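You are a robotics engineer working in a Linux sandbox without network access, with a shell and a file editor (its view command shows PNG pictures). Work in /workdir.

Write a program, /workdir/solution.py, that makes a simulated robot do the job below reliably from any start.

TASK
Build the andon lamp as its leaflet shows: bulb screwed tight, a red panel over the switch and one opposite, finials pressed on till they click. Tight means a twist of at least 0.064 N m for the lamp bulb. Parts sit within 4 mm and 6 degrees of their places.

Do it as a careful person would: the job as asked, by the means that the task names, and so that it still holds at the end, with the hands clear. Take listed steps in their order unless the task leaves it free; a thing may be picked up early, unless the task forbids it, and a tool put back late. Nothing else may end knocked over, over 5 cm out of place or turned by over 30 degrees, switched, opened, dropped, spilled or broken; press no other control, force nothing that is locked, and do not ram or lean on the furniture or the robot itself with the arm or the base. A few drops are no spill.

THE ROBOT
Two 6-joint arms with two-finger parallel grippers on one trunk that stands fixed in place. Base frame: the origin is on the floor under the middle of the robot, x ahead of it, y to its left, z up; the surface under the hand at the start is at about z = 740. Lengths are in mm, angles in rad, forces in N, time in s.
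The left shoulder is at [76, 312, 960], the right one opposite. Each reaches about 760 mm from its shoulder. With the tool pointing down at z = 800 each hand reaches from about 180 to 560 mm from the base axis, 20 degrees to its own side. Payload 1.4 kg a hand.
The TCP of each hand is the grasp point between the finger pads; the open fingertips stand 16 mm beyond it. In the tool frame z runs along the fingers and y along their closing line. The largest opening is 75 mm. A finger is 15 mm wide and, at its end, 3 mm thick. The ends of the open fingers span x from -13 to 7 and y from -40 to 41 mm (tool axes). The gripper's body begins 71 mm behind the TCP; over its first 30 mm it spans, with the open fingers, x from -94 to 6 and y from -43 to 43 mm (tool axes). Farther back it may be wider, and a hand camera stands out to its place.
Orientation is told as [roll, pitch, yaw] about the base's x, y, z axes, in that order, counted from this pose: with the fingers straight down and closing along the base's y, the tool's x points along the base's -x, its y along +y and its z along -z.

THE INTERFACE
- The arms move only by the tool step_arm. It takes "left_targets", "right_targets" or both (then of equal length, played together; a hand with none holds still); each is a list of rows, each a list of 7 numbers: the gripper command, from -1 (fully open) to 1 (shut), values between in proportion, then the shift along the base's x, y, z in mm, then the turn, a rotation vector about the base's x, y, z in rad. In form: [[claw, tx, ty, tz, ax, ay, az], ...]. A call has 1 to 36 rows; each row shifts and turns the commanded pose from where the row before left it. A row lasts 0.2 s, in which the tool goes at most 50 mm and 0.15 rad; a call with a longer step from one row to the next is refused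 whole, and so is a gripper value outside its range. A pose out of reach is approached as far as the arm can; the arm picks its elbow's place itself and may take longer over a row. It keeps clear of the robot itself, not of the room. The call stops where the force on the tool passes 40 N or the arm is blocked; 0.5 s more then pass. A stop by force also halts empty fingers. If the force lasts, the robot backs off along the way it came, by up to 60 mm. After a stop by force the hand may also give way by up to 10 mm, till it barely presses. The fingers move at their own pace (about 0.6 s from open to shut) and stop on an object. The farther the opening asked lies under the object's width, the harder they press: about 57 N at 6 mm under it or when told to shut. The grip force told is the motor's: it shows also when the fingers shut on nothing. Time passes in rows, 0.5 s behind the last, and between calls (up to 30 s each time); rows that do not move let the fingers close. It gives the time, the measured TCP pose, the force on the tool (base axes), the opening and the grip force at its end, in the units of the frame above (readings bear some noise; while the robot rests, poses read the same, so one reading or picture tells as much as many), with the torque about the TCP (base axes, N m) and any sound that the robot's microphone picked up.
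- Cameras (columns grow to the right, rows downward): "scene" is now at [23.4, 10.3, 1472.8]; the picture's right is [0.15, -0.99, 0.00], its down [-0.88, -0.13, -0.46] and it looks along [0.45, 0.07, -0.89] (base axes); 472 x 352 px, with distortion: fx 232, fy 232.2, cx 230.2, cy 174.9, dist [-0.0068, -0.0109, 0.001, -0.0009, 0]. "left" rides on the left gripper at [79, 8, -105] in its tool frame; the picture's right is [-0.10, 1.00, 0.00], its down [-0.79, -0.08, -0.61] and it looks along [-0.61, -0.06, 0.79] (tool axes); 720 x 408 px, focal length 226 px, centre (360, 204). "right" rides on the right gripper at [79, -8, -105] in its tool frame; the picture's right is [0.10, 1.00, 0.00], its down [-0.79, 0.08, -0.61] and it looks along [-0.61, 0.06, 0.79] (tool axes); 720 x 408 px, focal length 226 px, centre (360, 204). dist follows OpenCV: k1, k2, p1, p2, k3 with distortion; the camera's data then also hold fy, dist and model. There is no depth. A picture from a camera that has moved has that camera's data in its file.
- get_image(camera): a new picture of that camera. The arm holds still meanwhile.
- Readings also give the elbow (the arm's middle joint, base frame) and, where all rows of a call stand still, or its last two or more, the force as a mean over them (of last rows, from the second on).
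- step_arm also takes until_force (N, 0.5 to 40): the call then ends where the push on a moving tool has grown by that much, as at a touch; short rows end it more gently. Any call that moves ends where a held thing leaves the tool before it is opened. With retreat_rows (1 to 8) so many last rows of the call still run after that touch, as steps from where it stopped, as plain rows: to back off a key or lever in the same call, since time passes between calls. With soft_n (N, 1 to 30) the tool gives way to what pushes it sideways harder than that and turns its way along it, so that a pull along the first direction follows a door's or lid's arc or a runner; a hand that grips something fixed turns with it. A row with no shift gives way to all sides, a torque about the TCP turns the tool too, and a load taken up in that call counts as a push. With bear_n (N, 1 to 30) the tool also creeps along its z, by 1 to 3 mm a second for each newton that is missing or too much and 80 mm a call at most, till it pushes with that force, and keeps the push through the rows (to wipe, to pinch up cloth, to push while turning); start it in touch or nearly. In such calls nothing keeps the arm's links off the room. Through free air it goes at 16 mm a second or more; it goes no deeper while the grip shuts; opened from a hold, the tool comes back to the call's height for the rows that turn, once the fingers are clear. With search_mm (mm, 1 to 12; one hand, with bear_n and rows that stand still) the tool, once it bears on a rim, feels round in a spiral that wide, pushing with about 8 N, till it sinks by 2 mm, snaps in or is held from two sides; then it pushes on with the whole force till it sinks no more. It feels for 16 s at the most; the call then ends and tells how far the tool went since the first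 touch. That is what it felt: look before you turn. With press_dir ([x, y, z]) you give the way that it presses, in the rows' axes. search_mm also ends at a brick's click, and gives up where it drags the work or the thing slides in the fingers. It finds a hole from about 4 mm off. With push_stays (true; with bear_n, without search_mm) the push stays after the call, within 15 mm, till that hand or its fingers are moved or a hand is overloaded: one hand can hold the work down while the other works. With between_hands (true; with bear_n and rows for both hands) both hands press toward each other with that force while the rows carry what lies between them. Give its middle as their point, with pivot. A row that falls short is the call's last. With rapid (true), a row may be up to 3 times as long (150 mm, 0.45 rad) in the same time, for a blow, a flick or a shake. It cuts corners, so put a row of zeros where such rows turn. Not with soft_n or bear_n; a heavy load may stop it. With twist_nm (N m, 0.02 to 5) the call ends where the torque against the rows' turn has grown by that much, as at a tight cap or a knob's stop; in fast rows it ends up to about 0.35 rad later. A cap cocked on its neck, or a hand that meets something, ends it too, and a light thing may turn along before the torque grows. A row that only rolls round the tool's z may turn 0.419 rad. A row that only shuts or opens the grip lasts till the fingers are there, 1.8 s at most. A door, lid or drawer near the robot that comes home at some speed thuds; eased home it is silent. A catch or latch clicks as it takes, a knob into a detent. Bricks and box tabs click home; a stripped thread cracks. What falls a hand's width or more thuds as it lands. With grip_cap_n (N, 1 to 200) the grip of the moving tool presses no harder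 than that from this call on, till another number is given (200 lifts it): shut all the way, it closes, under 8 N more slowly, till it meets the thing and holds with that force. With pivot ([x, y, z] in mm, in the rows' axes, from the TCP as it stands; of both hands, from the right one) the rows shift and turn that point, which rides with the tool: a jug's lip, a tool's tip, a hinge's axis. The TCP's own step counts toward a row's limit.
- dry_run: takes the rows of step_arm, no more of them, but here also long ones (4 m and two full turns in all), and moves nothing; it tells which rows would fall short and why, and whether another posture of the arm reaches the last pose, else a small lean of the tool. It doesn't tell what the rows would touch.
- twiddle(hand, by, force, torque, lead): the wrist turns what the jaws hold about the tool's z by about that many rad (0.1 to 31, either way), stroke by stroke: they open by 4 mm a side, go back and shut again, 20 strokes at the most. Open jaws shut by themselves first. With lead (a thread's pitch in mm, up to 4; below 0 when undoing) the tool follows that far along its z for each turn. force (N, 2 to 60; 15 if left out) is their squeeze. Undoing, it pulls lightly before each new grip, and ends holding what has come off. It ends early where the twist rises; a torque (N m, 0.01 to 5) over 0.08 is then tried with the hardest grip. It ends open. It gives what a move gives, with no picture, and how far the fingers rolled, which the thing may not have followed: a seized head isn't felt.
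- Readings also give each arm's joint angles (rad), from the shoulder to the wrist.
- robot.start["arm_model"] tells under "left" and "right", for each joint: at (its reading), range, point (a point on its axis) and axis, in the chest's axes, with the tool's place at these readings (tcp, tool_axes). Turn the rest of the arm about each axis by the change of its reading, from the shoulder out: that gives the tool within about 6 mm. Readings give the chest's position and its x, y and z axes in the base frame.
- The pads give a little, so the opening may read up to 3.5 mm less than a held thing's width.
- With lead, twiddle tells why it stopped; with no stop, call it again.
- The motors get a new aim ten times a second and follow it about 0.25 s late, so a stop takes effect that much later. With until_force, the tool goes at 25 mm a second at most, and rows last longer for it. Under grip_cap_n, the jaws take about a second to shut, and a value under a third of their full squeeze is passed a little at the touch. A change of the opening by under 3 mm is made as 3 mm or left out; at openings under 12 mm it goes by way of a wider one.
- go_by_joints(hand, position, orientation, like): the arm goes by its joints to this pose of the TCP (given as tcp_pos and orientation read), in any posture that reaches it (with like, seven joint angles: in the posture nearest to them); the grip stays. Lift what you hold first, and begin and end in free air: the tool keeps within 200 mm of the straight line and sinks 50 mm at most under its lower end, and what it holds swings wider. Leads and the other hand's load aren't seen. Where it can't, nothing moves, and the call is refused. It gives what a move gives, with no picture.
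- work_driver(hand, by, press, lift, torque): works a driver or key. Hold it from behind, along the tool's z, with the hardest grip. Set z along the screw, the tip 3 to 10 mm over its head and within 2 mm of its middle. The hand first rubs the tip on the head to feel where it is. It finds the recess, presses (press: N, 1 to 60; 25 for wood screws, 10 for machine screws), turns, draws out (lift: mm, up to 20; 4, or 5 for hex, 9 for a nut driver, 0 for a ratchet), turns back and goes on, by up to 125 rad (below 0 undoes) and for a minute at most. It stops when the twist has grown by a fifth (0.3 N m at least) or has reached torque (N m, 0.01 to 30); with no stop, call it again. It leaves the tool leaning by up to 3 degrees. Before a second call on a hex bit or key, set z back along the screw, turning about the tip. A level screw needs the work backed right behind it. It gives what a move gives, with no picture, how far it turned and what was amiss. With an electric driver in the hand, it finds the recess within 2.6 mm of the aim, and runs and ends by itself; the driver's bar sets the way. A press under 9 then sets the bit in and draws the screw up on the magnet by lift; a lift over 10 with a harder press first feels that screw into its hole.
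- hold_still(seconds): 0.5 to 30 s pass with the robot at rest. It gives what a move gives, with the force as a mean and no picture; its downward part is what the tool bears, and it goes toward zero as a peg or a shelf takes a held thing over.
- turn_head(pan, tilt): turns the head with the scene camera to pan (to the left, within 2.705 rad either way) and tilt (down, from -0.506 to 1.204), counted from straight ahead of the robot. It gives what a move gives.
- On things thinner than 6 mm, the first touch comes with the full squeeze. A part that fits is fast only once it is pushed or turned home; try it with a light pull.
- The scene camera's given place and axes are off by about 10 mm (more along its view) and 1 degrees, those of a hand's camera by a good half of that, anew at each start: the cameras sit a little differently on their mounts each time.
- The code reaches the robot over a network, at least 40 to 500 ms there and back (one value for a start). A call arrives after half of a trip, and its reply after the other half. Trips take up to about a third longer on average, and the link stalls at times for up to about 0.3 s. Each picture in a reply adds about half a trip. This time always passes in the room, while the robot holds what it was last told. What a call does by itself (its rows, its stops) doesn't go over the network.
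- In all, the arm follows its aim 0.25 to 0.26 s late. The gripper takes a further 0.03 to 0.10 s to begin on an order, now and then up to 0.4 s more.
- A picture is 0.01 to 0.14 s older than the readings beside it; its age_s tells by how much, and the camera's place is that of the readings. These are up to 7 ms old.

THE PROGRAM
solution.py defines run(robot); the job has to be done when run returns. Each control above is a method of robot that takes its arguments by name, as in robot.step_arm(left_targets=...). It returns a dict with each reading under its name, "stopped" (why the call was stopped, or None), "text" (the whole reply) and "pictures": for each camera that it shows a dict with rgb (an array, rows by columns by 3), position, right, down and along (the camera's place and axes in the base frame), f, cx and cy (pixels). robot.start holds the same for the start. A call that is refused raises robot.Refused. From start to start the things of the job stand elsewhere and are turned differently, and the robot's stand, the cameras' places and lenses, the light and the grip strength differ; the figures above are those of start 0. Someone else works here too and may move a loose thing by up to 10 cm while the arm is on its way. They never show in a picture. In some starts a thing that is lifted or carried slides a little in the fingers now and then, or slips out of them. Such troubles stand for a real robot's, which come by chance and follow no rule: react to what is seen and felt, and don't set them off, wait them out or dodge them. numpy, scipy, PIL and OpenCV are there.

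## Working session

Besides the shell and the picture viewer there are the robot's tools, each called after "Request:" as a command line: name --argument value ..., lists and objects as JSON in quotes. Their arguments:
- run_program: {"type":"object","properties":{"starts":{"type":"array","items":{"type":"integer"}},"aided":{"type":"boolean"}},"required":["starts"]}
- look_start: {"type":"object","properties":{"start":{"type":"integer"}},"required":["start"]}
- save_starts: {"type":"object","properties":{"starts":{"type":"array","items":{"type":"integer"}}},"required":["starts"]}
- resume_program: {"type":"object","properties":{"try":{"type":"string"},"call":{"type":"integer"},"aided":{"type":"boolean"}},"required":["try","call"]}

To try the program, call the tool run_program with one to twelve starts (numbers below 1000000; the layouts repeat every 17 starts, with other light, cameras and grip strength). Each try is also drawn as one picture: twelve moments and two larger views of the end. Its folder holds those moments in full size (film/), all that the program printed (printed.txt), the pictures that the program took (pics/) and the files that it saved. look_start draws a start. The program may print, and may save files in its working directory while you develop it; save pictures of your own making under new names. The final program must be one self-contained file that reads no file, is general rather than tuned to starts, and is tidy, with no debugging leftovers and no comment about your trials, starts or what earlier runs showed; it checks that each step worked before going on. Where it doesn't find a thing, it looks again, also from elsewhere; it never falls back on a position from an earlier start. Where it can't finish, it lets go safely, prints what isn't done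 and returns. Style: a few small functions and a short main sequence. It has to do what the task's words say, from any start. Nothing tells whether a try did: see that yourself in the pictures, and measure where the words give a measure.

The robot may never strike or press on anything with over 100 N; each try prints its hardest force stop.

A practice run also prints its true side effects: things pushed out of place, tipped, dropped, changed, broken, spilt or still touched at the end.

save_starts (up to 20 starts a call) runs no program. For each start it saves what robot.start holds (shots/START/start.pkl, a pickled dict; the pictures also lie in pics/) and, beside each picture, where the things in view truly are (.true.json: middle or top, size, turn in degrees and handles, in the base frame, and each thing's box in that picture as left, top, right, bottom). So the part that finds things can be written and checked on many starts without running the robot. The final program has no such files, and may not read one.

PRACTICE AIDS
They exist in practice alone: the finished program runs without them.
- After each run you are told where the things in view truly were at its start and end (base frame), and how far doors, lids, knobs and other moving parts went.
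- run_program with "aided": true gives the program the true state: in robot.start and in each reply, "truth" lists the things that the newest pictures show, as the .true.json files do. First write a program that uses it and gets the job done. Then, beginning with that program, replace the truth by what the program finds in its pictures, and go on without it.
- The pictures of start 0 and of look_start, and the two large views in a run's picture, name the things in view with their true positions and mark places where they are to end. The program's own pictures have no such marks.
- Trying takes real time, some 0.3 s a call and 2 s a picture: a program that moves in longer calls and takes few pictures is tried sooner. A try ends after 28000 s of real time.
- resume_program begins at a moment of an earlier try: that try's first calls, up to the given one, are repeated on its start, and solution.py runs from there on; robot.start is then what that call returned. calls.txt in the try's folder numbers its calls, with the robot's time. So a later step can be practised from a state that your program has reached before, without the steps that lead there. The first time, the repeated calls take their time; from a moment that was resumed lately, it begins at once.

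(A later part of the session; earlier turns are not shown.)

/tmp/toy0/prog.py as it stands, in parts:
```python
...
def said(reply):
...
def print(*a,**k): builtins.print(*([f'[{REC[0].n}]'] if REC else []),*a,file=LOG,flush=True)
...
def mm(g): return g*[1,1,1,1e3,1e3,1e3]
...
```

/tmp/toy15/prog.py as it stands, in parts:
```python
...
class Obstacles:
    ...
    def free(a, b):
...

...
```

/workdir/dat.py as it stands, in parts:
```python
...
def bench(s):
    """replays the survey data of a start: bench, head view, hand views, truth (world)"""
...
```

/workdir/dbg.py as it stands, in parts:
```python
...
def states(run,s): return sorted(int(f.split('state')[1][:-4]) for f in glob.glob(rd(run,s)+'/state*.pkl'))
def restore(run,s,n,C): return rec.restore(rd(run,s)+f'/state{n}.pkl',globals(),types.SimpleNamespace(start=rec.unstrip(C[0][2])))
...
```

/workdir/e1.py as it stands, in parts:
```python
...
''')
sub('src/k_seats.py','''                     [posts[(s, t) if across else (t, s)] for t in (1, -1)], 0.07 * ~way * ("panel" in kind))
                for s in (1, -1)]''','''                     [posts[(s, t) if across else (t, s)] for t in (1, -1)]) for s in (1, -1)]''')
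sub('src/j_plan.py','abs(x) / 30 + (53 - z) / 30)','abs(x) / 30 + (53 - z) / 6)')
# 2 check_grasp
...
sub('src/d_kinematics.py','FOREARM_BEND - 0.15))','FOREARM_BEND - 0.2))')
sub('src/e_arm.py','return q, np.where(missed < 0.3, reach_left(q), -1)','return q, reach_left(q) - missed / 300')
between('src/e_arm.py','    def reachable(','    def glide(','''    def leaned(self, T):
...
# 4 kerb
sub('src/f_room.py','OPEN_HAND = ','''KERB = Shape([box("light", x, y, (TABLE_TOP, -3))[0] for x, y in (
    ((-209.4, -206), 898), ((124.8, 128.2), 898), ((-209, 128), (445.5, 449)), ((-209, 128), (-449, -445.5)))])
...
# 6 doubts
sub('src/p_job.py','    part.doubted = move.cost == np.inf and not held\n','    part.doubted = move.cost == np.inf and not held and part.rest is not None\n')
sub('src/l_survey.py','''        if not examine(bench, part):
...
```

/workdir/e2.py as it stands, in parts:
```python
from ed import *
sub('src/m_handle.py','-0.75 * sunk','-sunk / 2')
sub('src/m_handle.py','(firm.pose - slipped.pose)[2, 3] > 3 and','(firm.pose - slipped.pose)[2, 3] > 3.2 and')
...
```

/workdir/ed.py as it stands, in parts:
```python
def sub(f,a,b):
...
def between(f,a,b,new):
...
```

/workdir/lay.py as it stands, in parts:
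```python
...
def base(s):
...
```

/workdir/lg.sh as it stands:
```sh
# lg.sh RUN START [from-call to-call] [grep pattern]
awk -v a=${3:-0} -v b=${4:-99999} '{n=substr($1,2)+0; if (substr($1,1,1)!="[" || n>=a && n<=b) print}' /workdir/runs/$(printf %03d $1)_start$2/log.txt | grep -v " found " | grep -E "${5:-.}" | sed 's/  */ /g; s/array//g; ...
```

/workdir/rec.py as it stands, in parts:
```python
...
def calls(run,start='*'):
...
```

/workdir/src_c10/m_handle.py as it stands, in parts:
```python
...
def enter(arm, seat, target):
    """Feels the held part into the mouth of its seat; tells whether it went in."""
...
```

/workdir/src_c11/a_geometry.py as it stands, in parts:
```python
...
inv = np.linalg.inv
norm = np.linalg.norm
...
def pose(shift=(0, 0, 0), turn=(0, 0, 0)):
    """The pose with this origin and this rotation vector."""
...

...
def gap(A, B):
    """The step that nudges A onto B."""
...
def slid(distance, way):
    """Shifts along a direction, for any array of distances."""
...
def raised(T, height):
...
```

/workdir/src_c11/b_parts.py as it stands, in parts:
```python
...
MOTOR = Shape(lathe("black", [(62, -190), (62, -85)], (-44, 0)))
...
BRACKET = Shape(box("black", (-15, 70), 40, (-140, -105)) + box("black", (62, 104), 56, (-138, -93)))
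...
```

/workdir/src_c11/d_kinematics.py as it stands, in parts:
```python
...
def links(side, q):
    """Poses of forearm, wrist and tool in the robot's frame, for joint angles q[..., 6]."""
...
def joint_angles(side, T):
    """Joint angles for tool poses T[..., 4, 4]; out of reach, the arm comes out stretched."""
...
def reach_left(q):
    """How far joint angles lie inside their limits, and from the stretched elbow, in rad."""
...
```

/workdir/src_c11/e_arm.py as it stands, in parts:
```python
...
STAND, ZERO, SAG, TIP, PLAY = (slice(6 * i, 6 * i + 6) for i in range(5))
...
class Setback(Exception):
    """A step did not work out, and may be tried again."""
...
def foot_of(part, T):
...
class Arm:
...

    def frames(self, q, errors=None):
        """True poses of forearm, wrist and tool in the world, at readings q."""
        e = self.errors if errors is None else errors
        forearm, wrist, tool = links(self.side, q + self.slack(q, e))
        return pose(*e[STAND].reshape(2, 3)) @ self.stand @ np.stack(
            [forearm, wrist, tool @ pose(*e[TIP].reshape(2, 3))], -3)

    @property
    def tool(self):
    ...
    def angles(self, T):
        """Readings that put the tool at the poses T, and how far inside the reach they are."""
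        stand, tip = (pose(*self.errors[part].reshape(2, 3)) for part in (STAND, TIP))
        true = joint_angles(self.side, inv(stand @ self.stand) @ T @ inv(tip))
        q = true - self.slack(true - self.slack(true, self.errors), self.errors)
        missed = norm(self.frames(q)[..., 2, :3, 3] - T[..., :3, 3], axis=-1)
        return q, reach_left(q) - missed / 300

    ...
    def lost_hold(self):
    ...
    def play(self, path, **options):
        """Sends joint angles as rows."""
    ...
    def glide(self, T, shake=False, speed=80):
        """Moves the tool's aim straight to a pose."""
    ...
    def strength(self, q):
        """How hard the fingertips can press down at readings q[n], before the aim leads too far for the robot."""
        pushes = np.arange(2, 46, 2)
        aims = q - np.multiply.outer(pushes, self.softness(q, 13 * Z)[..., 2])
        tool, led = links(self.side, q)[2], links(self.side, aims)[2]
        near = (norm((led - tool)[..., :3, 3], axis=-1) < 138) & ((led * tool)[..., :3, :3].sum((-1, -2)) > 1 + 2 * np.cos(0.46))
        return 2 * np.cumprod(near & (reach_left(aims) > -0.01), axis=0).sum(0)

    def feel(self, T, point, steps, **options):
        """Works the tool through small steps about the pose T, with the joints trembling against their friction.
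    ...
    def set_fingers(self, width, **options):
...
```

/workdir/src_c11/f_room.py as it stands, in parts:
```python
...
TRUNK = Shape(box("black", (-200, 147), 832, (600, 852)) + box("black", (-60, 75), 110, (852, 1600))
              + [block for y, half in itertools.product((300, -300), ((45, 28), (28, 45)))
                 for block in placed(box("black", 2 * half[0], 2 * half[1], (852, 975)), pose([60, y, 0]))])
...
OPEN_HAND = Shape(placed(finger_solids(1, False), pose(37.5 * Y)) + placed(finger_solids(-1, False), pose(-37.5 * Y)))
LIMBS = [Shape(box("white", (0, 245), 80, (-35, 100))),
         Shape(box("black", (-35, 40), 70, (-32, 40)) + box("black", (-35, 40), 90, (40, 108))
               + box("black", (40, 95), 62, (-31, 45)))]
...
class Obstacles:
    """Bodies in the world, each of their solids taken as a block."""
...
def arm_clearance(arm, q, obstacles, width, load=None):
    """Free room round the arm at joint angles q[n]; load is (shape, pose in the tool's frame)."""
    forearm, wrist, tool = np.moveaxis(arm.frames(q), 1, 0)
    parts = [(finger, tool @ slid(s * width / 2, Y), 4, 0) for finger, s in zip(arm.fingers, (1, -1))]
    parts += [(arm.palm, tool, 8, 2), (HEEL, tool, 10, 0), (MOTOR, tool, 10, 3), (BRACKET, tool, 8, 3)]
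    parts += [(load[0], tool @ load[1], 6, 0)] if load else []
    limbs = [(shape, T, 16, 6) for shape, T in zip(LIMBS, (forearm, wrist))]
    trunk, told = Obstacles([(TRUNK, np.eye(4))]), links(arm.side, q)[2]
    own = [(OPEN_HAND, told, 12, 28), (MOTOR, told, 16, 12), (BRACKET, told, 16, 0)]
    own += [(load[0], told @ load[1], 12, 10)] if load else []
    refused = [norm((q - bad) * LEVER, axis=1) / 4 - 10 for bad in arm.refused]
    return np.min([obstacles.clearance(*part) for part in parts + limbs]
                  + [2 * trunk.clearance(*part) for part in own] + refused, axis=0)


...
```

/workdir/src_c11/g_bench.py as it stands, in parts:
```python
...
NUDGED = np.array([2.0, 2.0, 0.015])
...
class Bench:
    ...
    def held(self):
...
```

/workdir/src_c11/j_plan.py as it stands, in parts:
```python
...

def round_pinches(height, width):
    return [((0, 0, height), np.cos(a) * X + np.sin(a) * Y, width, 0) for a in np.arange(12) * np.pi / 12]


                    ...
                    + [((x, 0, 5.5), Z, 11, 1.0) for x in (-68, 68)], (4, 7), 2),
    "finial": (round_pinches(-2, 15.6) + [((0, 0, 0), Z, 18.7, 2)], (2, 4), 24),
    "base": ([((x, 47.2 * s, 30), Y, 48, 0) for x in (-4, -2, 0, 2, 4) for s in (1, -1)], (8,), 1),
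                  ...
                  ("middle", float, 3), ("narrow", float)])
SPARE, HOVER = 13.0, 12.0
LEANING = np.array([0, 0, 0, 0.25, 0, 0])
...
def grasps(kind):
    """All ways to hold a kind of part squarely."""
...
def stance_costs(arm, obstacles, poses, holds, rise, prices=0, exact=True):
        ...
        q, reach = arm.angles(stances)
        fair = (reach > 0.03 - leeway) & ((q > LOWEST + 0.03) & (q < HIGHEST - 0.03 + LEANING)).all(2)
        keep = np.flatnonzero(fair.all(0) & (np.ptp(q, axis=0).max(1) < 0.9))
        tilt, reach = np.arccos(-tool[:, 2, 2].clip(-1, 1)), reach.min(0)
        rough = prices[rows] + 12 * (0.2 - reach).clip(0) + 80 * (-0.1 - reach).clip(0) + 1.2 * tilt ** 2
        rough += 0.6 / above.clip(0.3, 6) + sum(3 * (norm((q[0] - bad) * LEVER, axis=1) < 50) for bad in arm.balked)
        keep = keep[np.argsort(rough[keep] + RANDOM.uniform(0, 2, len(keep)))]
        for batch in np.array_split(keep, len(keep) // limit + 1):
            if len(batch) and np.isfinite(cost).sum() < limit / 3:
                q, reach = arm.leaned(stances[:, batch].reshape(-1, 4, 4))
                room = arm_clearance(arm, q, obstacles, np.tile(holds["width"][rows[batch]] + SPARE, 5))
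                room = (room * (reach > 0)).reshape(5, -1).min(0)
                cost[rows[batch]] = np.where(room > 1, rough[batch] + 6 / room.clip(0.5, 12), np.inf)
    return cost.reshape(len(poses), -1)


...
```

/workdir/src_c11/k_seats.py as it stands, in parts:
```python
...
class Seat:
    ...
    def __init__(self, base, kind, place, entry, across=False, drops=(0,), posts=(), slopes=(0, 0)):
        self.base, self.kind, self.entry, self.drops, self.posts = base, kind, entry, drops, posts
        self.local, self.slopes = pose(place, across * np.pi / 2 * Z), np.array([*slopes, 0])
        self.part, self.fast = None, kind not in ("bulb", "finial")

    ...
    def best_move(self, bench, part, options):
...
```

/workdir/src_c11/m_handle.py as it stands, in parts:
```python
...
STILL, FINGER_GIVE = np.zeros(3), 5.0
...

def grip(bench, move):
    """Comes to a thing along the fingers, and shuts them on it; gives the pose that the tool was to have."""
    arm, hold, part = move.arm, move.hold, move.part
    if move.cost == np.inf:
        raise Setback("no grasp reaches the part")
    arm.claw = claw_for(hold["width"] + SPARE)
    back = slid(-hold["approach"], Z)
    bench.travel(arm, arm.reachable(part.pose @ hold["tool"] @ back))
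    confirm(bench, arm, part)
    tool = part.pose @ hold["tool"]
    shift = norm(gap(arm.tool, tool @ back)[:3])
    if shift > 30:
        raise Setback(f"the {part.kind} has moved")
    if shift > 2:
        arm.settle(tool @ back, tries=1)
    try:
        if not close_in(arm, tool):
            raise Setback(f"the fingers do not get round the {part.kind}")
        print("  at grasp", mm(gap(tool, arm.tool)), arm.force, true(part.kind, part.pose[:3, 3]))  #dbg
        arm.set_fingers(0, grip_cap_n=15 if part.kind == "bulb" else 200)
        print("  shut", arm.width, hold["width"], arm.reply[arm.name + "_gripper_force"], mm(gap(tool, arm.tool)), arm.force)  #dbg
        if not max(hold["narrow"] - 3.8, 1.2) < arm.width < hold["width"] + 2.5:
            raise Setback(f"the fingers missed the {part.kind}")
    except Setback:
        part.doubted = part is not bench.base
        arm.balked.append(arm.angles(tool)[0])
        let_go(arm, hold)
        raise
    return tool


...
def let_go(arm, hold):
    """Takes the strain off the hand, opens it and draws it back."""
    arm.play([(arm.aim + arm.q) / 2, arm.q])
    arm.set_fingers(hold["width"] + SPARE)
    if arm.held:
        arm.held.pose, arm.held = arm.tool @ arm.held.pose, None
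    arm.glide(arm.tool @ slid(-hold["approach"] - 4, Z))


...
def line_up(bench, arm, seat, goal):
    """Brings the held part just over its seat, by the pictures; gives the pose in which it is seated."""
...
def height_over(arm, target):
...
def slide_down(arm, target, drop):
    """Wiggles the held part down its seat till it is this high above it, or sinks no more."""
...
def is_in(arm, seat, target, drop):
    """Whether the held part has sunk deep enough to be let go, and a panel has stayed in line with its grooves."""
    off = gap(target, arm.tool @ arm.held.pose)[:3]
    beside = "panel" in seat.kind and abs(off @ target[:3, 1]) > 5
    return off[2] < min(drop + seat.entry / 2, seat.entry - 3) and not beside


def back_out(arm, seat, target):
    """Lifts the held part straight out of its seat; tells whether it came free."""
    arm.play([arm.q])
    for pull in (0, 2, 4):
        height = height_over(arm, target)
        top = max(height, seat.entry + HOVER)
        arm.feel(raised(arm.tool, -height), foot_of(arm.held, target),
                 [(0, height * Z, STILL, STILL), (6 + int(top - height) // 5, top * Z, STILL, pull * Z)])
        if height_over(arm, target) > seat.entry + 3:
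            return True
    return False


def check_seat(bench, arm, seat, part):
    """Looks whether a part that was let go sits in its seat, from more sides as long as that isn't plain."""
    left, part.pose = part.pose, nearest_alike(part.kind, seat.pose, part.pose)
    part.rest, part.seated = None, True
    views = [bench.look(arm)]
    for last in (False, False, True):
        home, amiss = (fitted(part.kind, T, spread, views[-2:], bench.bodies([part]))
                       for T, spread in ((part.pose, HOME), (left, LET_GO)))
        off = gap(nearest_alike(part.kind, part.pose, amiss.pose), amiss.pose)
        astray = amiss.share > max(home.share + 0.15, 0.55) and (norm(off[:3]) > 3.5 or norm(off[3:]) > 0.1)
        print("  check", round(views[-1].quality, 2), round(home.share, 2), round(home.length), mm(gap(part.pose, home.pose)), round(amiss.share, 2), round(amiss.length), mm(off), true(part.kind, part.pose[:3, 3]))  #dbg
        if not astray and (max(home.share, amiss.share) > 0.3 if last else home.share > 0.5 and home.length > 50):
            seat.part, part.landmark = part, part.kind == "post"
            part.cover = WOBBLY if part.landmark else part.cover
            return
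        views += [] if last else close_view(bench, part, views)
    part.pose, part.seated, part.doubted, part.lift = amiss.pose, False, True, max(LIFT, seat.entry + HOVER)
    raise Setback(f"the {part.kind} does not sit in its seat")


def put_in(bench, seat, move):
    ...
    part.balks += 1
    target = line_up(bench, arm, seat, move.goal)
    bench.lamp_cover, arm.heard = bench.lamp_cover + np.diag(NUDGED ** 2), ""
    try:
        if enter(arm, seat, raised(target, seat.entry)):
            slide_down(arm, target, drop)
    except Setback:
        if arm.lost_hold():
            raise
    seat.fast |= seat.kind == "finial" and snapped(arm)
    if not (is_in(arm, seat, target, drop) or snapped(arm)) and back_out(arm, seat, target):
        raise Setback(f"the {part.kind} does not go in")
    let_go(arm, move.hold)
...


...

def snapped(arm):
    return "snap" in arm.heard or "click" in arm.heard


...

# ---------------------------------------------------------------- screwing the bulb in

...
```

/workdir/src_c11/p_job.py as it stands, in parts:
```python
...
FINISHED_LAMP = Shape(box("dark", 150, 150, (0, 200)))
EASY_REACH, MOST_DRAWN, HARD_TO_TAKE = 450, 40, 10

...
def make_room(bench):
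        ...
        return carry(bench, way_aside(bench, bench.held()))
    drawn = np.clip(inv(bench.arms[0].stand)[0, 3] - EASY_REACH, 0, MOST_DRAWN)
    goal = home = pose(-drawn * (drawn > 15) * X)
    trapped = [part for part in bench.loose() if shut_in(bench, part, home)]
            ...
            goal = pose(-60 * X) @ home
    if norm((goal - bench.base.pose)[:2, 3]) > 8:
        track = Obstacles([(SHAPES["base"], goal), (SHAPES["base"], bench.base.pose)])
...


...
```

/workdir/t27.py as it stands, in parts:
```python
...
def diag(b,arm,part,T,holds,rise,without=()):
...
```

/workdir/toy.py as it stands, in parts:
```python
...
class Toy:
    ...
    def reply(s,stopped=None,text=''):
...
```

```bash
cd /workdir && W=190 ./lg.sh 25 84 485 560 | grep -v "grasp\|near\|seen" | head -50; echo; W=190 ./lg.sh 25 96 312 365 | grep -v "grasp\|near\|seen" | head -40
```

```text
[485] over 0.56 (np.float64(0.49), 663) [13.1 1 -1.4 3.2 3.5 2.3] lamp [-44.9 1.2 37.9] seat [-0.3 -0.7] [0.01, 0.48] (([0.3, -2.7, -4.7]), -88.0, 3)
[487] over 0.55 (np.float64(0.44), 730) [1.9 -0.3 0.8 -10.1 -6.4 -8] lamp [-44.9 1.2 38] seat [-0.4 -0.9] [0.0, 0.4] (([0.2, -2.7, -5.5]), -88.0, 2)
[490] in [-1.4 1.6 -15.4 14.9 6.1 5.7] [1.9 -0.3 1.2] [2 4 3]
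[491] down [-1.3 2.2 49.7 10.9 -1.3 -0.8] 0.5 [-1.4 -0.1 0.1] [10 1 3] 
[492] down [-1.2 1.8 37.5 11.1 -1.3 1.3] 2.5 [1.5 -0.3 2.8] [1 4 1] 
[493] down [-1.2 0.6 29.2 0.9 -2.8 1.8] 2.5 [-1.4 0 2.4] [8 1 4] 
[494] down [-1.1 0.7 25.2 -2.2 -4.1 3.2] 4.5 [-0.4 -0.3 6.2] [31 11 0] 
[498] check 0.49 0.27 273 [0.3 0 0 -0.3 5.6 0.8] 0.72 336 [-0.2 1.4 28.8 1.6 20.1 18.9] (([0.8, -0.6, 22.2]), -88.0, 2)
[500] check 0.35 0.24 715 [0.5 0.1 0.1 -0.9 7.4 0.4] 0.55 691 [8.3 -0.2 22.7 -42.5 -118 6.6] (([0.7, -0.3, 22.2]), -88.0, 2)
[502] check 0.44 0.2 883 [-0 0 -0.1 -0.4 -3.6 -4.9] 0.61 937 [3.6 0.3 23.3 -31.9 -72.7 21.1] (([0.7, -0.3, 22.2]), -88.0, 2)
[502] setback: the red panel does not sit in its seat
[504] examined red panel [13 2 121] [(np.float64(0.49), 219)] (([11., 2., 120]), None, 0, 2, np.float64(0.57), np.float64(0.34), (([-1.5, -1.1, -0.4]), -88.0, 2))
[506] examined red panel [11 2 120] [(np.float64(0.49), 220), (np.float64(0.29), 219)] (([11., 1., 120]), None, 0, 2, np.float64(0.71), np.float64(0.42), (([-1.3, -0.3, 0.3]), -88.0, 2))
[506] move red panel left 5.7 [11.3 1.3 119.7] to [9.3 1.2 97.8] None [62 60] 4.0
[511] shut 3.4 4.0 53.3 [-0.8 0.4 1.2 -2.2 6.1 3.4] [-1.4 -0.1 -0.2]
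[514] over 0.41 (np.float64(0.48), 204) [14.3 -0.9 1.6 -3.6 -4.8 8.5] lamp [-45.1 0.6 25.6] seat [-0.1 -0.5] [0.0, 0.35] (([0.5, -0.4, 0.3]), -89.0, 0)
[516] over 0.36 (np.float64(0.42), 136) [0.8 0.6 -3.6 1.6 4.3 1.9] lamp [-45.1 0.6 25.6] seat [-0 -0.5] [0.0, 0.23] (([-0.1, -0.9, 0.1]), -89.0, 1)
[518] in [-1.4 2.7 -19 5.9 12.8 0.5] [-0.9 -0.5 -0.3] [-5 1 -4]
[519] down [-0.2 1 44.5 3 -1.1 0.9] 0.5 [0.9 -0.1 0] [0 -2 -3] 
[520] down [-0 -0.1 28.7 -2.7 1.8 -2.3] 0.5 [1 1.2 0] [-3 4 -2] 
[521] down [0.3 0.1 13.7 -1.6 -3.3 -2.7] 0.5 [0.2 -0.3 0] [-3 -1 -1] 
[522] down [-0 -0.2 -0.7 -1.6 -3.8 -2.8] 0.5 [0 0.7 0.9] [-2 -1 0] 
[526] check 0.52 0.15 15 [0 0 -0 -0 0.3 0.3] 0.0 0 [2.9 -6.1 -1.8 84 7.1 -35.9] (([1.3, 0.2, 0.2]), -89.0, 0)
[528] check 0.54 0.73 566 [0.5 0 -0.1 -0.1 -15.7 -0.1] 0.75 567 [1.4 0 -0.7 -0.5 -16.1 0.2] (([1.1, 0.6, 0.2]), -89.0, 0)
[528] == red panel [-55 0] call 528 t=1705 cpu=416

[312] over 0.67 (np.float64(0.75), 492) [14.5 1.4 -0.4 0.2 4.2 6.8] lamp [0.3 0.4 0.3] seat [-0.1 0.1] [0.0, 0.73] (([-0.7, 0.9, 0.3]), -90.0, 0)
[314] over 0.36 (np.float64(0.34), 385) [-0.2 0.4 -2.2 4.4 8.2 25.2] lamp [0.3 0.5 0.2] seat [1.2 0.1] [0.0, 0.56] (([-2.8, 0.8, -2.5]), -90.0, 0)
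[317] in [-1.2 1.4 -20.7 6 10.5 -2.1] [0.2 -0.3 0.3] [-2 4 -2]
[318] down [-1.8 0.9 44.8 2.8 2.5 0.8] 0.5 [-0.9 -0.1 0] [0 0 -3] 
[319] down [-1.8 0.6 33.8 -4.8 -0.1 0.6] 0.5 [-2.7 1.2 -0.2] [-3 2 -4] 
[320] down [-1.1 1.7 23.5 4.1 -3.6 1.9] 2.5 [1.2 -0.1 2.1] [7 4 2] 
[321] down [-1.9 1 16.9 -3.4 -6.9 1.4] 4.5 [0.5 0.6 6.1] [3 14 -2] 
[325] check 0.59 0.0 0 [0 0 0 0 0 -0] 0.53 47 [-0.7 1.4 21.5 -10.6 2.1 21.6] (([0.4, 2.3, 20.2]), -88.0, 1)
[327] check 0.62 0.5 285 [0.1 -0 0 -0 3.5 4.4] 0.73 378 [-0.4 1.4 20 -0.7 6.7 7.3] (([0.5, 2.2, 20.2]), -88.0, 1)
[329] check 0.49 0.28 747 [-0 -0 0.1 0.2 0.1 5.1] 0.66 833 [-0.1 2.3 19.6 2.3 -7.3 5.4] (([0.1, 2 , 20.2]), -88.0, 1)
[329] setback: the red panel does not sit in its seat
[331] examined red panel [56 2 117] [(np.float64(0.58), 219)] (([56., 2., 117]), None, 0, 1, np.float64(0.66), np.float64(0.4), (([-0.1, -0.4, 0.6]), -88.0, 1))
[333] examined red panel [56 2 117] [(np.float64(0.58), 219), (np.float64(0.38), 244)] (([56., 2., 117]), None, 0, 1, np.float64(0.77), np.float64(0.46), (([-0.1, -0.3, 0.8]), -88.0, 1))
[333] move red panel left 4.4 [56.1 2.3 117.2] to [55.9 -0.1 97.8] None [51 50] 4.0
[339] shut 3.2 4.0 60.1 [-0.6 0.1 -0.4 0.7 5.9 -1.4] [-0.1 -0.7 0.2]
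[342] over 0.56 (np.float64(0.57), 386) [11.5 0 -0.8 -2.2 7 -2.9] lamp [-0.2 -0.2 -2.3] seat [0.5 0.3] [0.0, 0.5] (([0.2, -1 , -0.1]), -89.0, 0)
[344] over 0.6 (np.float64(0.64), 312) [0.7 -0.4 2.7 -2.8 -5.4 2.6] lamp [-0.2 -0.2 -2.2] seat [0.6 0.3] [0.0, 0.59] (([-0.8, -1.4, -0.6]), -89.0, 0)
[346] in [-1.9 2.4 -20.4 12.4 13.5 0.6] [3.4 -0.9 0.8] [-1 7 -1]
[347] down [-2.1 1 43 4.3 3.6 0.2] 0.5 [-2.5 0.7 -2.2] [-5 -3 -4] 
[348] down [-1.7 1.4 29.6 -4.3 2.3 0.7] 0.5 [-0.2 -0.8 0] [-1 1 5] 
[349] down [-2 1.3 15.1 -2.2 1.9 0.5] 0.5 [1 -0.1 1.1] [4 3 1] 
[350] down [-2.1 1.2 3.9 2.9 1.1 0.1] 0.5 [-1.3 0.7 0.5] [-3 3 0] 
[351] down [-2.4 0.7 -1.6 3.2 3 -1.1] 2.5 [-1.6 1.1 2] [-12 -3 -6] 
[355] check 0.64 0.0 0 [0 0 0 0 0 0] 0.0 0 [-1.4 -0.7 -0.6 1.3 2.1 -2.1] (([-0.2, -0.7, 0.2]), -89.0, 0)
[357] check 0.57 0.68 552 [0 -0.2 -0.2 0.9 -0.1 1.1] 0.73 504 [1.2 -0.5 -1 3.3 -10.5 4.5] (([-0.1, -0.2, 0.2]), -89.0, 0)
[357] == red panel [-55 0] call 357 t=1180 cpu=296
[357] move red panel left 1.7 [-157 170 62] to [-55.5 0.7 97.8] None [25 25] 4.0
[363] shut 3.2 4.0 59.7 [1.1 -0.8 1.5 -3.6 -2.6 2.7] [-2 -0.7 -0.4]
```

```bash
cd /workdir && cat ed.py && head -24 src/a_geometry.py
python - <<'EOF'
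from ed import *
sub('src/f_room.py','''    trunk, told = Obstacles([(TRUNK, np.eye(4))]), links(arm.side, q)[2]
    own = [(OPEN_HAND, told, 12, 28), (MOTOR, told, 16, 12), (BRACKET, told, 16, 0)]
''','''    trunk, (*told_limbs, told) = Obstacles([(TRUNK, np.eye(4))]), links(arm.side, q)
    own = [(OPEN_HAND, told, 12, 28), (MOTOR, told, 16, 42), (BRACKET, told, 16, 14)]
    own += [(shape, T, 16, berth) for shape, T, berth in zip(LIMBS, told_limbs, (5, 12))]
''')
sub('src/j_plan.py','''"finial": (round_pinches(-2, 15.6) + [((0, 0, 0), Z, 18.7, 2)], (2, 4), 24),''',
'''"finial": (round_pinches(-2, 15.6) + round_pinches(1, 15.6, 2) + [((0, 0, 0), Z, 18.7, 2)], (2, 4), 24),''')
sub('src/j_plan.py','''def round_pinches(height, width):
    return [((0, 0, height), np.cos(a) * X + np.sin(a) * Y, width, 0) for''','''def round_pinches(height, width, price=0):
    return [((0, 0, height), np.cos(a) * X + np.sin(a) * Y, width, price) for''')
sub('src/j_plan.py','''            if len(batch) and np.isfinite(cost).sum() < limit / 3:''','''            if len(batch) and (cost < SQUEEZED).sum() < limit / 3:''')
sub('src/j_plan.py','''                room = (room * (reach > 0)).reshape(5, -1).min(0)
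                cost[rows[batch]] = np.where(room > 1, rough[batch] + 6 / room.clip(0.5, 12), np.inf)
''','''                room = np.where(reach > 0, room, -9).reshape(5, -1).min(0)
                cost[rows[batch]] = rough[batch] + np.select([room > 1, room > -1.5],
                                                             [6 / room.clip(1, 12), SQUEEZED - room], np.inf)
''')
sub('src/j_plan.py','SPARE, HOVER = 13.0, 12.0','SPARE, HOVER, SQUEEZED = 13.0, 12.0, 40.0')
sub('src/p_job.py','''    drawn = np.clip(inv(bench.arms[0].stand)[0, 3] - EASY_REACH, 0, MOST_DRAWN)
''','''    drawn = np.clip(np.mean([inv(arm.footing())[0, 3] for arm in bench.arms]) - EASY_REACH, 0, MOST_DRAWN)
''')
sub('src/p_job.py','450, 40, 10','445, 38, 10')
sub('src/p_job.py','''    if norm((goal - bench.base.pose)[:2, 3]) > 8:''','''    if norm((goal - bench.base.pose)[:2, 3]) > 7:''')
sub('src/e_arm.py','''        return pose(*e[STAND].reshape(2, 3)) @ self.stand @ np.stack(
            [forearm, wrist, tool @ pose(*e[TIP].reshape(2, 3))], -3)
''','''        return self.footing(e) @ np.stack([forearm, wrist, tool @ pose(*e[TIP].reshape(2, 3))], -3)
''')
sub('src/e_arm.py','''    def frames(self, q, errors=None):''','''    def footing(self, errors):
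        """The robot's frame in the world, as this arm has it."""
        return pose(*errors[STAND].reshape(2, 3)) @ self.stand

    def frames(self, q, errors=None):''')
sub('src/p_job.py','arm.footing()','arm.footing(arm.errors)')
sub('src/e_arm.py','''        stand, tip = (pose(*self.errors[part].reshape(2, 3)) for part in (STAND, TIP))
        true = joint_angles(self.side, inv(stand @ self.stand) @ T @ inv(tip))
''','''        true = joint_angles(self.side, inv(self.footing(self.errors)) @ T @ inv(pose(*self.errors[TIP].reshape(2, 3))))
''')
EOF
cat > t87.py <<'EOF'
from dbg import *
np.set_printoptions(precision=1,suppress=True,linewidth=220)
for s in range(97,109):
    C=rec.calls(29,s)[:1]; n=states(29,s); b,_=restore(29,s,n[1],C)
    print(s,lay.base(s%17)[:2],inv(b.arms[0].stand)[:2,3],[inv(a.footing(a.errors))[:2,3] for a in b.arms])
EOF
OMP_NUM_THREADS=1 python t87.py
```

```text
def sub(f,a,b):
    f='/workdir/'+f; s=open(f).read(); assert a in s,(f,a); open(f,'w').write(s.replace(a,b))
def between(f,a,b,new):
    f='/workdir/'+f; s=open(f).read(); i=s.index(a); j=s.index(b,i) if b else len(s); open(f,'w').write(s[:i]+new+s[j:])
"""Builds the andon lamp with two soft, uncalibrated arms.

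Everything is measured by fitting solid models to the edges in the pictures.
Poses are 4x4 matrices in mm.  The world frame stands on the board under the
middle of the lamp base, with z up and the switch on the -x side.
"""
import functools
import itertools

import cv2
import numpy as np
from scipy.linalg import block_diag
from scipy.sparse.csgraph import dijkstra
from scipy.spatial import ConvexHull
from scipy.spatial.transform import Rotation

# ---------------------------------------------------------------- poses

inv = np.linalg.inv
norm = np.linalg.norm
X, Y, Z = np.eye(3)
RANDOM = np.random.default_rng(0)


97 [490.   0.] [482.  -20.5] [array([475.4,   2.4]), array([477.3,   5.6])]
98 [440.  50.] [439.5  61.9] [array([435.4,  60.1]), array([433.1,  49.4])]
99 [440.   0.] [438.9 -11.9] [array([447.3,  -6.8]), array([435.6,  -7.3])]
100 [440. 100.] [434.2  87.8] [array([430. , 101.4]), array([419.7,  91.1])]
101 [490. 150.] [501.4 158.6] [array([475.9, 149.3]), array([492. , 148.8])]
102 [440.  50.] [437.9  56.4] [array([433.1,  50.7]), array([438.6,  47.9])]
103 [490.   0.] [467.3  -2.4] [array([483.6,   1.6]), array([464.6,   3.5])]
104 [490.  50.] [488.   23.6] [array([475.4,  44.5]), array([486.7,  53.4])]
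105 [490.  50.] [506.9  59.1] [array([476.8,  51.9]), array([482.6,  56.5])]
106 [440. 150.] [454.1 155. ] [array([438. , 157.8]), array([423.6, 147.3])]
107 [440. -50.] [482.1 -69.1] [array([435.3, -60.8]), array([428. , -55.7])]
108 [440.  50.] [428.3  50.8] [array([430.6,  54.7]), array([419.8,  57.5])]
```

```bash
cd /workdir && python - <<'EOF'
from ed import *
f='src/m_handle.py'
sub('src/p_job.py','445, 38, 10','437, 38, 10')
sub('src/a_geometry.py','import functools\n','import contextlib\nimport functools\n')
sub(f,'''def grip(bench, move):
    """Comes to a thing along the fingers, and shuts them on it; gives the pose that the tool was to have."""
''','''def grip(bench, move, shut=True):
    """Comes to a thing along the fingers, and shuts them on it; gives the pose that the tool was to have."""
''')
sub(f,'''        arm.set_fingers(0, grip_cap_n=15 if part.kind == "bulb" else 200)
        print("  shut", arm.width, hold["width"], arm.reply[arm.name + "_gripper_force"], mm(gap(tool, arm.tool)), arm.force)  #dbg
        if not max(hold["narrow"] - 3.8, 1.2) < arm.width < hold["width"] + 2.5:
            raise Setback(f"the fingers missed the {part.kind}")
''','''        if shut:
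            arm.set_fingers(0, grip_cap_n=15 if part.kind == "bulb" else 200)
            print("  shut", arm.width, hold["width"], arm.reply[arm.name + "_gripper_force"], mm(gap(tool, arm.tool)), arm.force)  #dbg
            if not max(hold["narrow"] - 3.8, 1.2) < arm.width < hold["width"] + 2.5:
                raise Setback(f"the fingers missed the {part.kind}")
''')
sub(f,'''    arm.glide(arm.tool @ slid(-hold["approach"] - 4, Z))
''','''    tool, back = arm.tool, hold["approach"] + 4
    arm.feel(tool, tool[:3, 3], [(0, STILL, STILL, Z), (3 + int(back / 9), -back * tool[:3, 2], STILL, Z)])
    print("  back", mm(gap(tool @ slid(-back, Z), arm.tool)))  #dbg
''')
sub(f,'''    beside = "panel" in seat.kind and abs(off @ target[:3, 1]) > 5
    return off[2] < min(drop + seat.entry / 2, seat.entry - 3) and not beside
''','''    if "panel" in seat.kind:
        return off[2] < drop + 11 and abs(off @ target[:3, 1]) < 5
    return off[2] < min(drop + seat.entry / 2, seat.entry - 3)
''')
between(f,'def back_out(','def check_seat(','''@contextlib.contextmanager
def through_stops(arm):
    """Lets the work go on after the arm was stopped, unless it has lost what it held."""
    try:
        yield
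    except Setback:
        if arm.lost_hold():
            raise


def back_out(arm, seat, target, over):
    """Lifts the held part straight out of its seat, or else back to the joint angles over it; tells if it came free."""
    with through_stops(arm):
        arm.play([arm.q])
        for pull in (0, 2, 4):
            height = height_over(arm, target)
            top = max(height, seat.entry + HOVER)
            arm.feel(raised(arm.tool, -height), foot_of(arm.held, target),
                     [(0, height * Z, STILL, STILL), (6 + int(top - height) // 5, top * Z, STILL, pull * Z)])
            if height_over(arm, target) > seat.entry + 3:
                return True
    with through_stops(arm):
        arm.move([over], shake=False)
    return height_over(arm, target) > seat.entry


''')
sub(f,'''        astray = amiss.share > max(home.share + 0.15, 0.55) and (norm(off[:3]) > 3.5 or norm(off[3:]) > 0.1)
''','''        margin = 0.15 if norm(off[:3]) < 16 else 0.04
        astray = amiss.share > max(home.share + margin, 0.55) and (norm(off[:3]) > 3.5 or norm(off[3:]) > 0.1)
''')
sub(f,'''    target = line_up(bench, arm, seat, move.goal)
    bench.lamp_cover, arm.heard = bench.lamp_cover + np.diag(NUDGED ** 2), ""
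    try:
        if enter(arm, seat, raised(target, seat.entry)):
            slide_down(arm, target, drop)
    except Setback:
        if arm.lost_hold():
            raise
''','''    target, over = line_up(bench, arm, seat, move.goal), arm.q
    bench.lamp_cover, arm.heard = bench.lamp_cover + np.diag(NUDGED ** 2), ""
    with through_stops(arm):
        if enter(arm, seat, raised(target, seat.entry)):
            slide_down(arm, target, drop)
''')
sub(f,'and back_out(arm, seat, target):','and back_out(arm, seat, target, over):')
between(f,'def snapped(arm):','# ---------------------------------------------------------------- screwing','''FINIAL_HEAD, NEST_WIDTH, NEST_DEPTH = 1.4 * Z, 9.5, 22.2


def snapped(arm):
    return "snap" in arm.heard or "click" in arm.heard


def pressing_move(bench, finial, pinch):
    """A way for an arm to press hard on a finial: in a pinch, or with its round head nested between the fingertips."""
    options = []
    for arm in bench.arms:
        holds = grasps("finial")[grasps("finial")["middle"][:, 2] < 0]
        if not pinch:
            along = holds["tool"][:, :3, 2]
            holds["tool"][:, :3, 3], holds["width"] = FINIAL_HEAD - NEST_DEPTH * along, NEST_WIDTH - SPARE
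            holds["price"] += 60 * (along[:, 2] + 0.92).clip(0)
        q, reach = arm.angles(finial.pose @ holds["tool"])
        holds = holds[reach > 0]
        holds["price"] += (38 - arm.strength(q[reach > 0])).clip(0)
        options += [(arm, holds)] * bool(len(holds))
    return best_move(bench, finial, options, finial.pose[None], 0)


def press_finial(bench, seat):
    """Presses a finial that sits on its pin ever harder till it snaps on; a pinch is surer, the nest stronger."""
    pinch, seat.presses = seat.presses % 3 == 0, seat.presses + 1
    move = pressing_move(bench, seat.part, pinch)
    arm, _ = move.arm, grip(bench, move, pinch)
    tool, foot, arm.heard = arm.tool, foot_of(seat.part, seat.part.pose), ""
    bench.lamp_cover, strength = bench.lamp_cover + np.diag(NUDGED ** 2), arm.strength(arm.q[None])[0]
    print("  pressing", arm.name, pinch, round(move.cost, 1), np.degrees(np.arccos(-tool[2, 2])).round(), strength)  #dbg
    try:
        for push in np.linspace(4, min(strength, 30) if pinch else min(strength + 3, 37), 12).clip(4):
            sunk = (arm.tool - tool)[2, 3] * Z
            arm.feel(tool, foot, [(0, sunk, STILL, (3 - push) * Z), (5, sunk, STILL, -push * Z)])
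            print("  press", round(push), mm(gap(tool, arm.tool)), arm.force, arm.width, said(arm.reply))  #dbg
            if snapped(arm) or norm(gap(tool, arm.tool)[:3]) > 20:
                break
        arm.feel(tool, foot, [(0, sunk, STILL, -push * Z), (7, -Z, STILL, STILL)])
    finally:
        seat.fast, arm.aim = snapped(arm), arm.q
        let_go(arm, move.hold)
    if not seat.fast:
        raise Setback("the finial does not snap on")


''')
sub('src/k_seats.py','self.part, self.fast = None, kind not in ("bulb", "finial")','self.part, self.fast, self.presses = None, kind not in ("bulb", "finial"), 0')
sub('src/e_arm.py','''        pushes = np.arange(2, 46, 2)
''','''        pushes = np.arange(1, 41)
''')
sub('src/e_arm.py','''        near = (norm((led - tool)[..., :3, 3], axis=-1) < 138) & ((led * tool)[..., :3, :3].sum((-1, -2)) > 1 + 2 * np.cos(0.46))
        return 2 * np.cumprod(near & (reach_left(aims) > -0.01), axis=0).sum(0)
''','''        shift, turn = norm((led - tool)[..., :3, 3], axis=-1), (led * tool)[..., :3, :3].sum((-1, -2))
        near = (shift < 140) & (turn > 1 + 2 * np.cos(0.465)) & (reach_left(aims) > -0.01)
        return np.cumprod(near, axis=0).sum(0)
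''')
EOF
cat > x8.py <<'EOF'
_lamp_seats=lamp_seats
def lamp_seats(base):
    S=_lamp_seats(base)
    for s in S: s.presses=1
    return S
EOF
python mk.py x8.py; grep -n "==" runs/029_start104/log.txt | tail -4; grep -n "== fin" runs/029_start{97,105,102}/log.txt
(for s in 0 1 2 3 4 5 6 7 8 9 10 11 12 13 14 15 16; do OMP_NUM_THREADS=1 python t26.py $s; done > v/plan13.txt 2>&1 &)
```

```text
2516 lines
319:[545] == lipped rail [55.  0.] call 545 t=1910 cpu=443
331:[562] == lipped rail [-55.   0.] call 562 t=1964 cpu=452
343:[579] == finial [55. 55.] call 579 t=2017 cpu=459
634:[952] == end t=4311 cpu=2447 15
runs/029_start97/log.txt:1:[10] == find the parts call 10 t=36 cpu=16
runs/029_start97/log.txt:354:[605] == finial [55. 55.] call 605 t=2165 cpu=606
runs/029_start97/log.txt:400:[667] == finial [ 55. -55.] call 667 t=2308 cpu=623
runs/029_start97/log.txt:425:[702] == finial [-55.  55.] call 702 t=2396 cpu=635
runs/029_start97/log.txt:457:[754] == finial [-55. -55.] call 754 t=2548 cpu=675
runs/029_start105/log.txt:1:[10] == find the parts call 10 t=27 cpu=7
runs/029_start105/log.txt:301:[497] == finial [55. 55.] call 497 t=1648 cpu=378
runs/029_start105/log.txt:321:[527] == finial [ 55. -55.] call 527 t=1735 cpu=395
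runs/029_start105/log.txt:346:[562] == finial [-55.  55.] call 562 t=1827 cpu=411
runs/029_start105/log.txt:370:[599] == finial [-55. -55.] call 599 t=1928 cpu=427
runs/029_start102/log.txt:1:[10] == find the parts call 10 t=26 cpu=7
runs/029_start102/log.txt:278:[464] == finial [55. 55.] call 464 t=1614 cpu=366
runs/029_start102/log.txt:300:[495] == finial [ 55. -55.] call 495 t=1709 cpu=390
runs/029_start102/log.txt:327:[532] == finial [-55.  55.] call 532 t=1811 cpu=411
runs/029_start102/log.txt:352:[569] == finial [-55. -55.] call 569 t=1931 cpu=438
```

Request:
resume_program --try "029_start104" --call 579 --aided true

```text
start 104: the program ran to its end; ended at 2564 s after 201 calls; force stops 1, the hardest at 40 N; side effects: none; picture: runs/030_start104/film.png
truly, at the start (base frame, mm): battery pack middle [664.0, 88.0, 748.0], turned 89.0 degrees; bulb holder middle [639.0, -173.0, 762.0], turned 140.0 degrees; lamp post middle [565.0, -120.0, 839.0], turned -90.0 degrees; red lamp panel middle [333.0, 220.0, 813.0], turned -90.0 degrees; plain rail middle [440.0, 325.0, 756.0], turned 0.0 degrees; lamp post middle [565.0, -180.0, 839.0], turned -90.0 degrees; cream lamp panel middle [403.0, 220.0, 813.0], turned -90.0 degrees; plain rail middle [525.0, 507.0, 754.0], turned -157.0 degrees; lamp post middle [565.0, -240.0, 839.0], turned -90.0 degrees; red lamp panel middle [473.0, 220.0, 813.0], turned -90.0 degrees; lipped rail middle [531.0, 416.0, 762.0], turned -6.0 degrees; lamp post middle [565.0, -300.0, 839.0], turned -90.0 degrees; cream lamp panel middle [543.0, 220.0, 813.0], turned -90.0 degrees; lipped rail middle [351.0, 484.0, 762.0], turned -129.0 degrees; lamp bulb middle [497.0, -407.0, 764.0], turned -71.0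 degrees; brass finial middle [520.0, -86.0, 760.0], turned 150.0 degrees
truly, at the end (base frame, mm): lamp post middle [506.0, 107.0, 855.0], turned -88.0 degrees; red lamp panel middle [507.0, 52.0, 849.0], turned -88.0 degrees; plain rail middle [451.0, 106.0, 917.0], turned 2.0 degrees; lamp post middle [399.0, -6.0, 855.0], turned -88.0 degrees; cream lamp panel middle [451.0, 105.0, 849.0], turned 2.0 degrees; plain rail middle [454.0, -4.0, 918.0], turned -178.0 degrees; lamp post middle [509.0, -3.0, 855.0], turned -88.0 degrees; red lamp panel middle [397.0, 48.0, 849.0], turned -88.0 degrees; lipped rail middle [507.0, 52.0, 923.0], turned -89.0 degrees; lamp post middle [396.0, 104.0, 855.0], turned -88.0 degrees; cream lamp panel middle [454.0, -5.0, 849.0], turned 2.0 degrees; lipped rail middle [398.0, 49.0, 923.0], turned 92.0 degrees; lamp bulb middle [452.0, 51.0, 822.0], turned -158.0 degrees; brass finial middle [396.0, 104.0, 944.0], turned 126.0 degrees; brass finial middle [509.0, -3.0, 944.0], turned -178.0 degrees; brass finial middle [506.0, 107.0, 944.0], turned -53.0 degrees
filled 19 of 19
```

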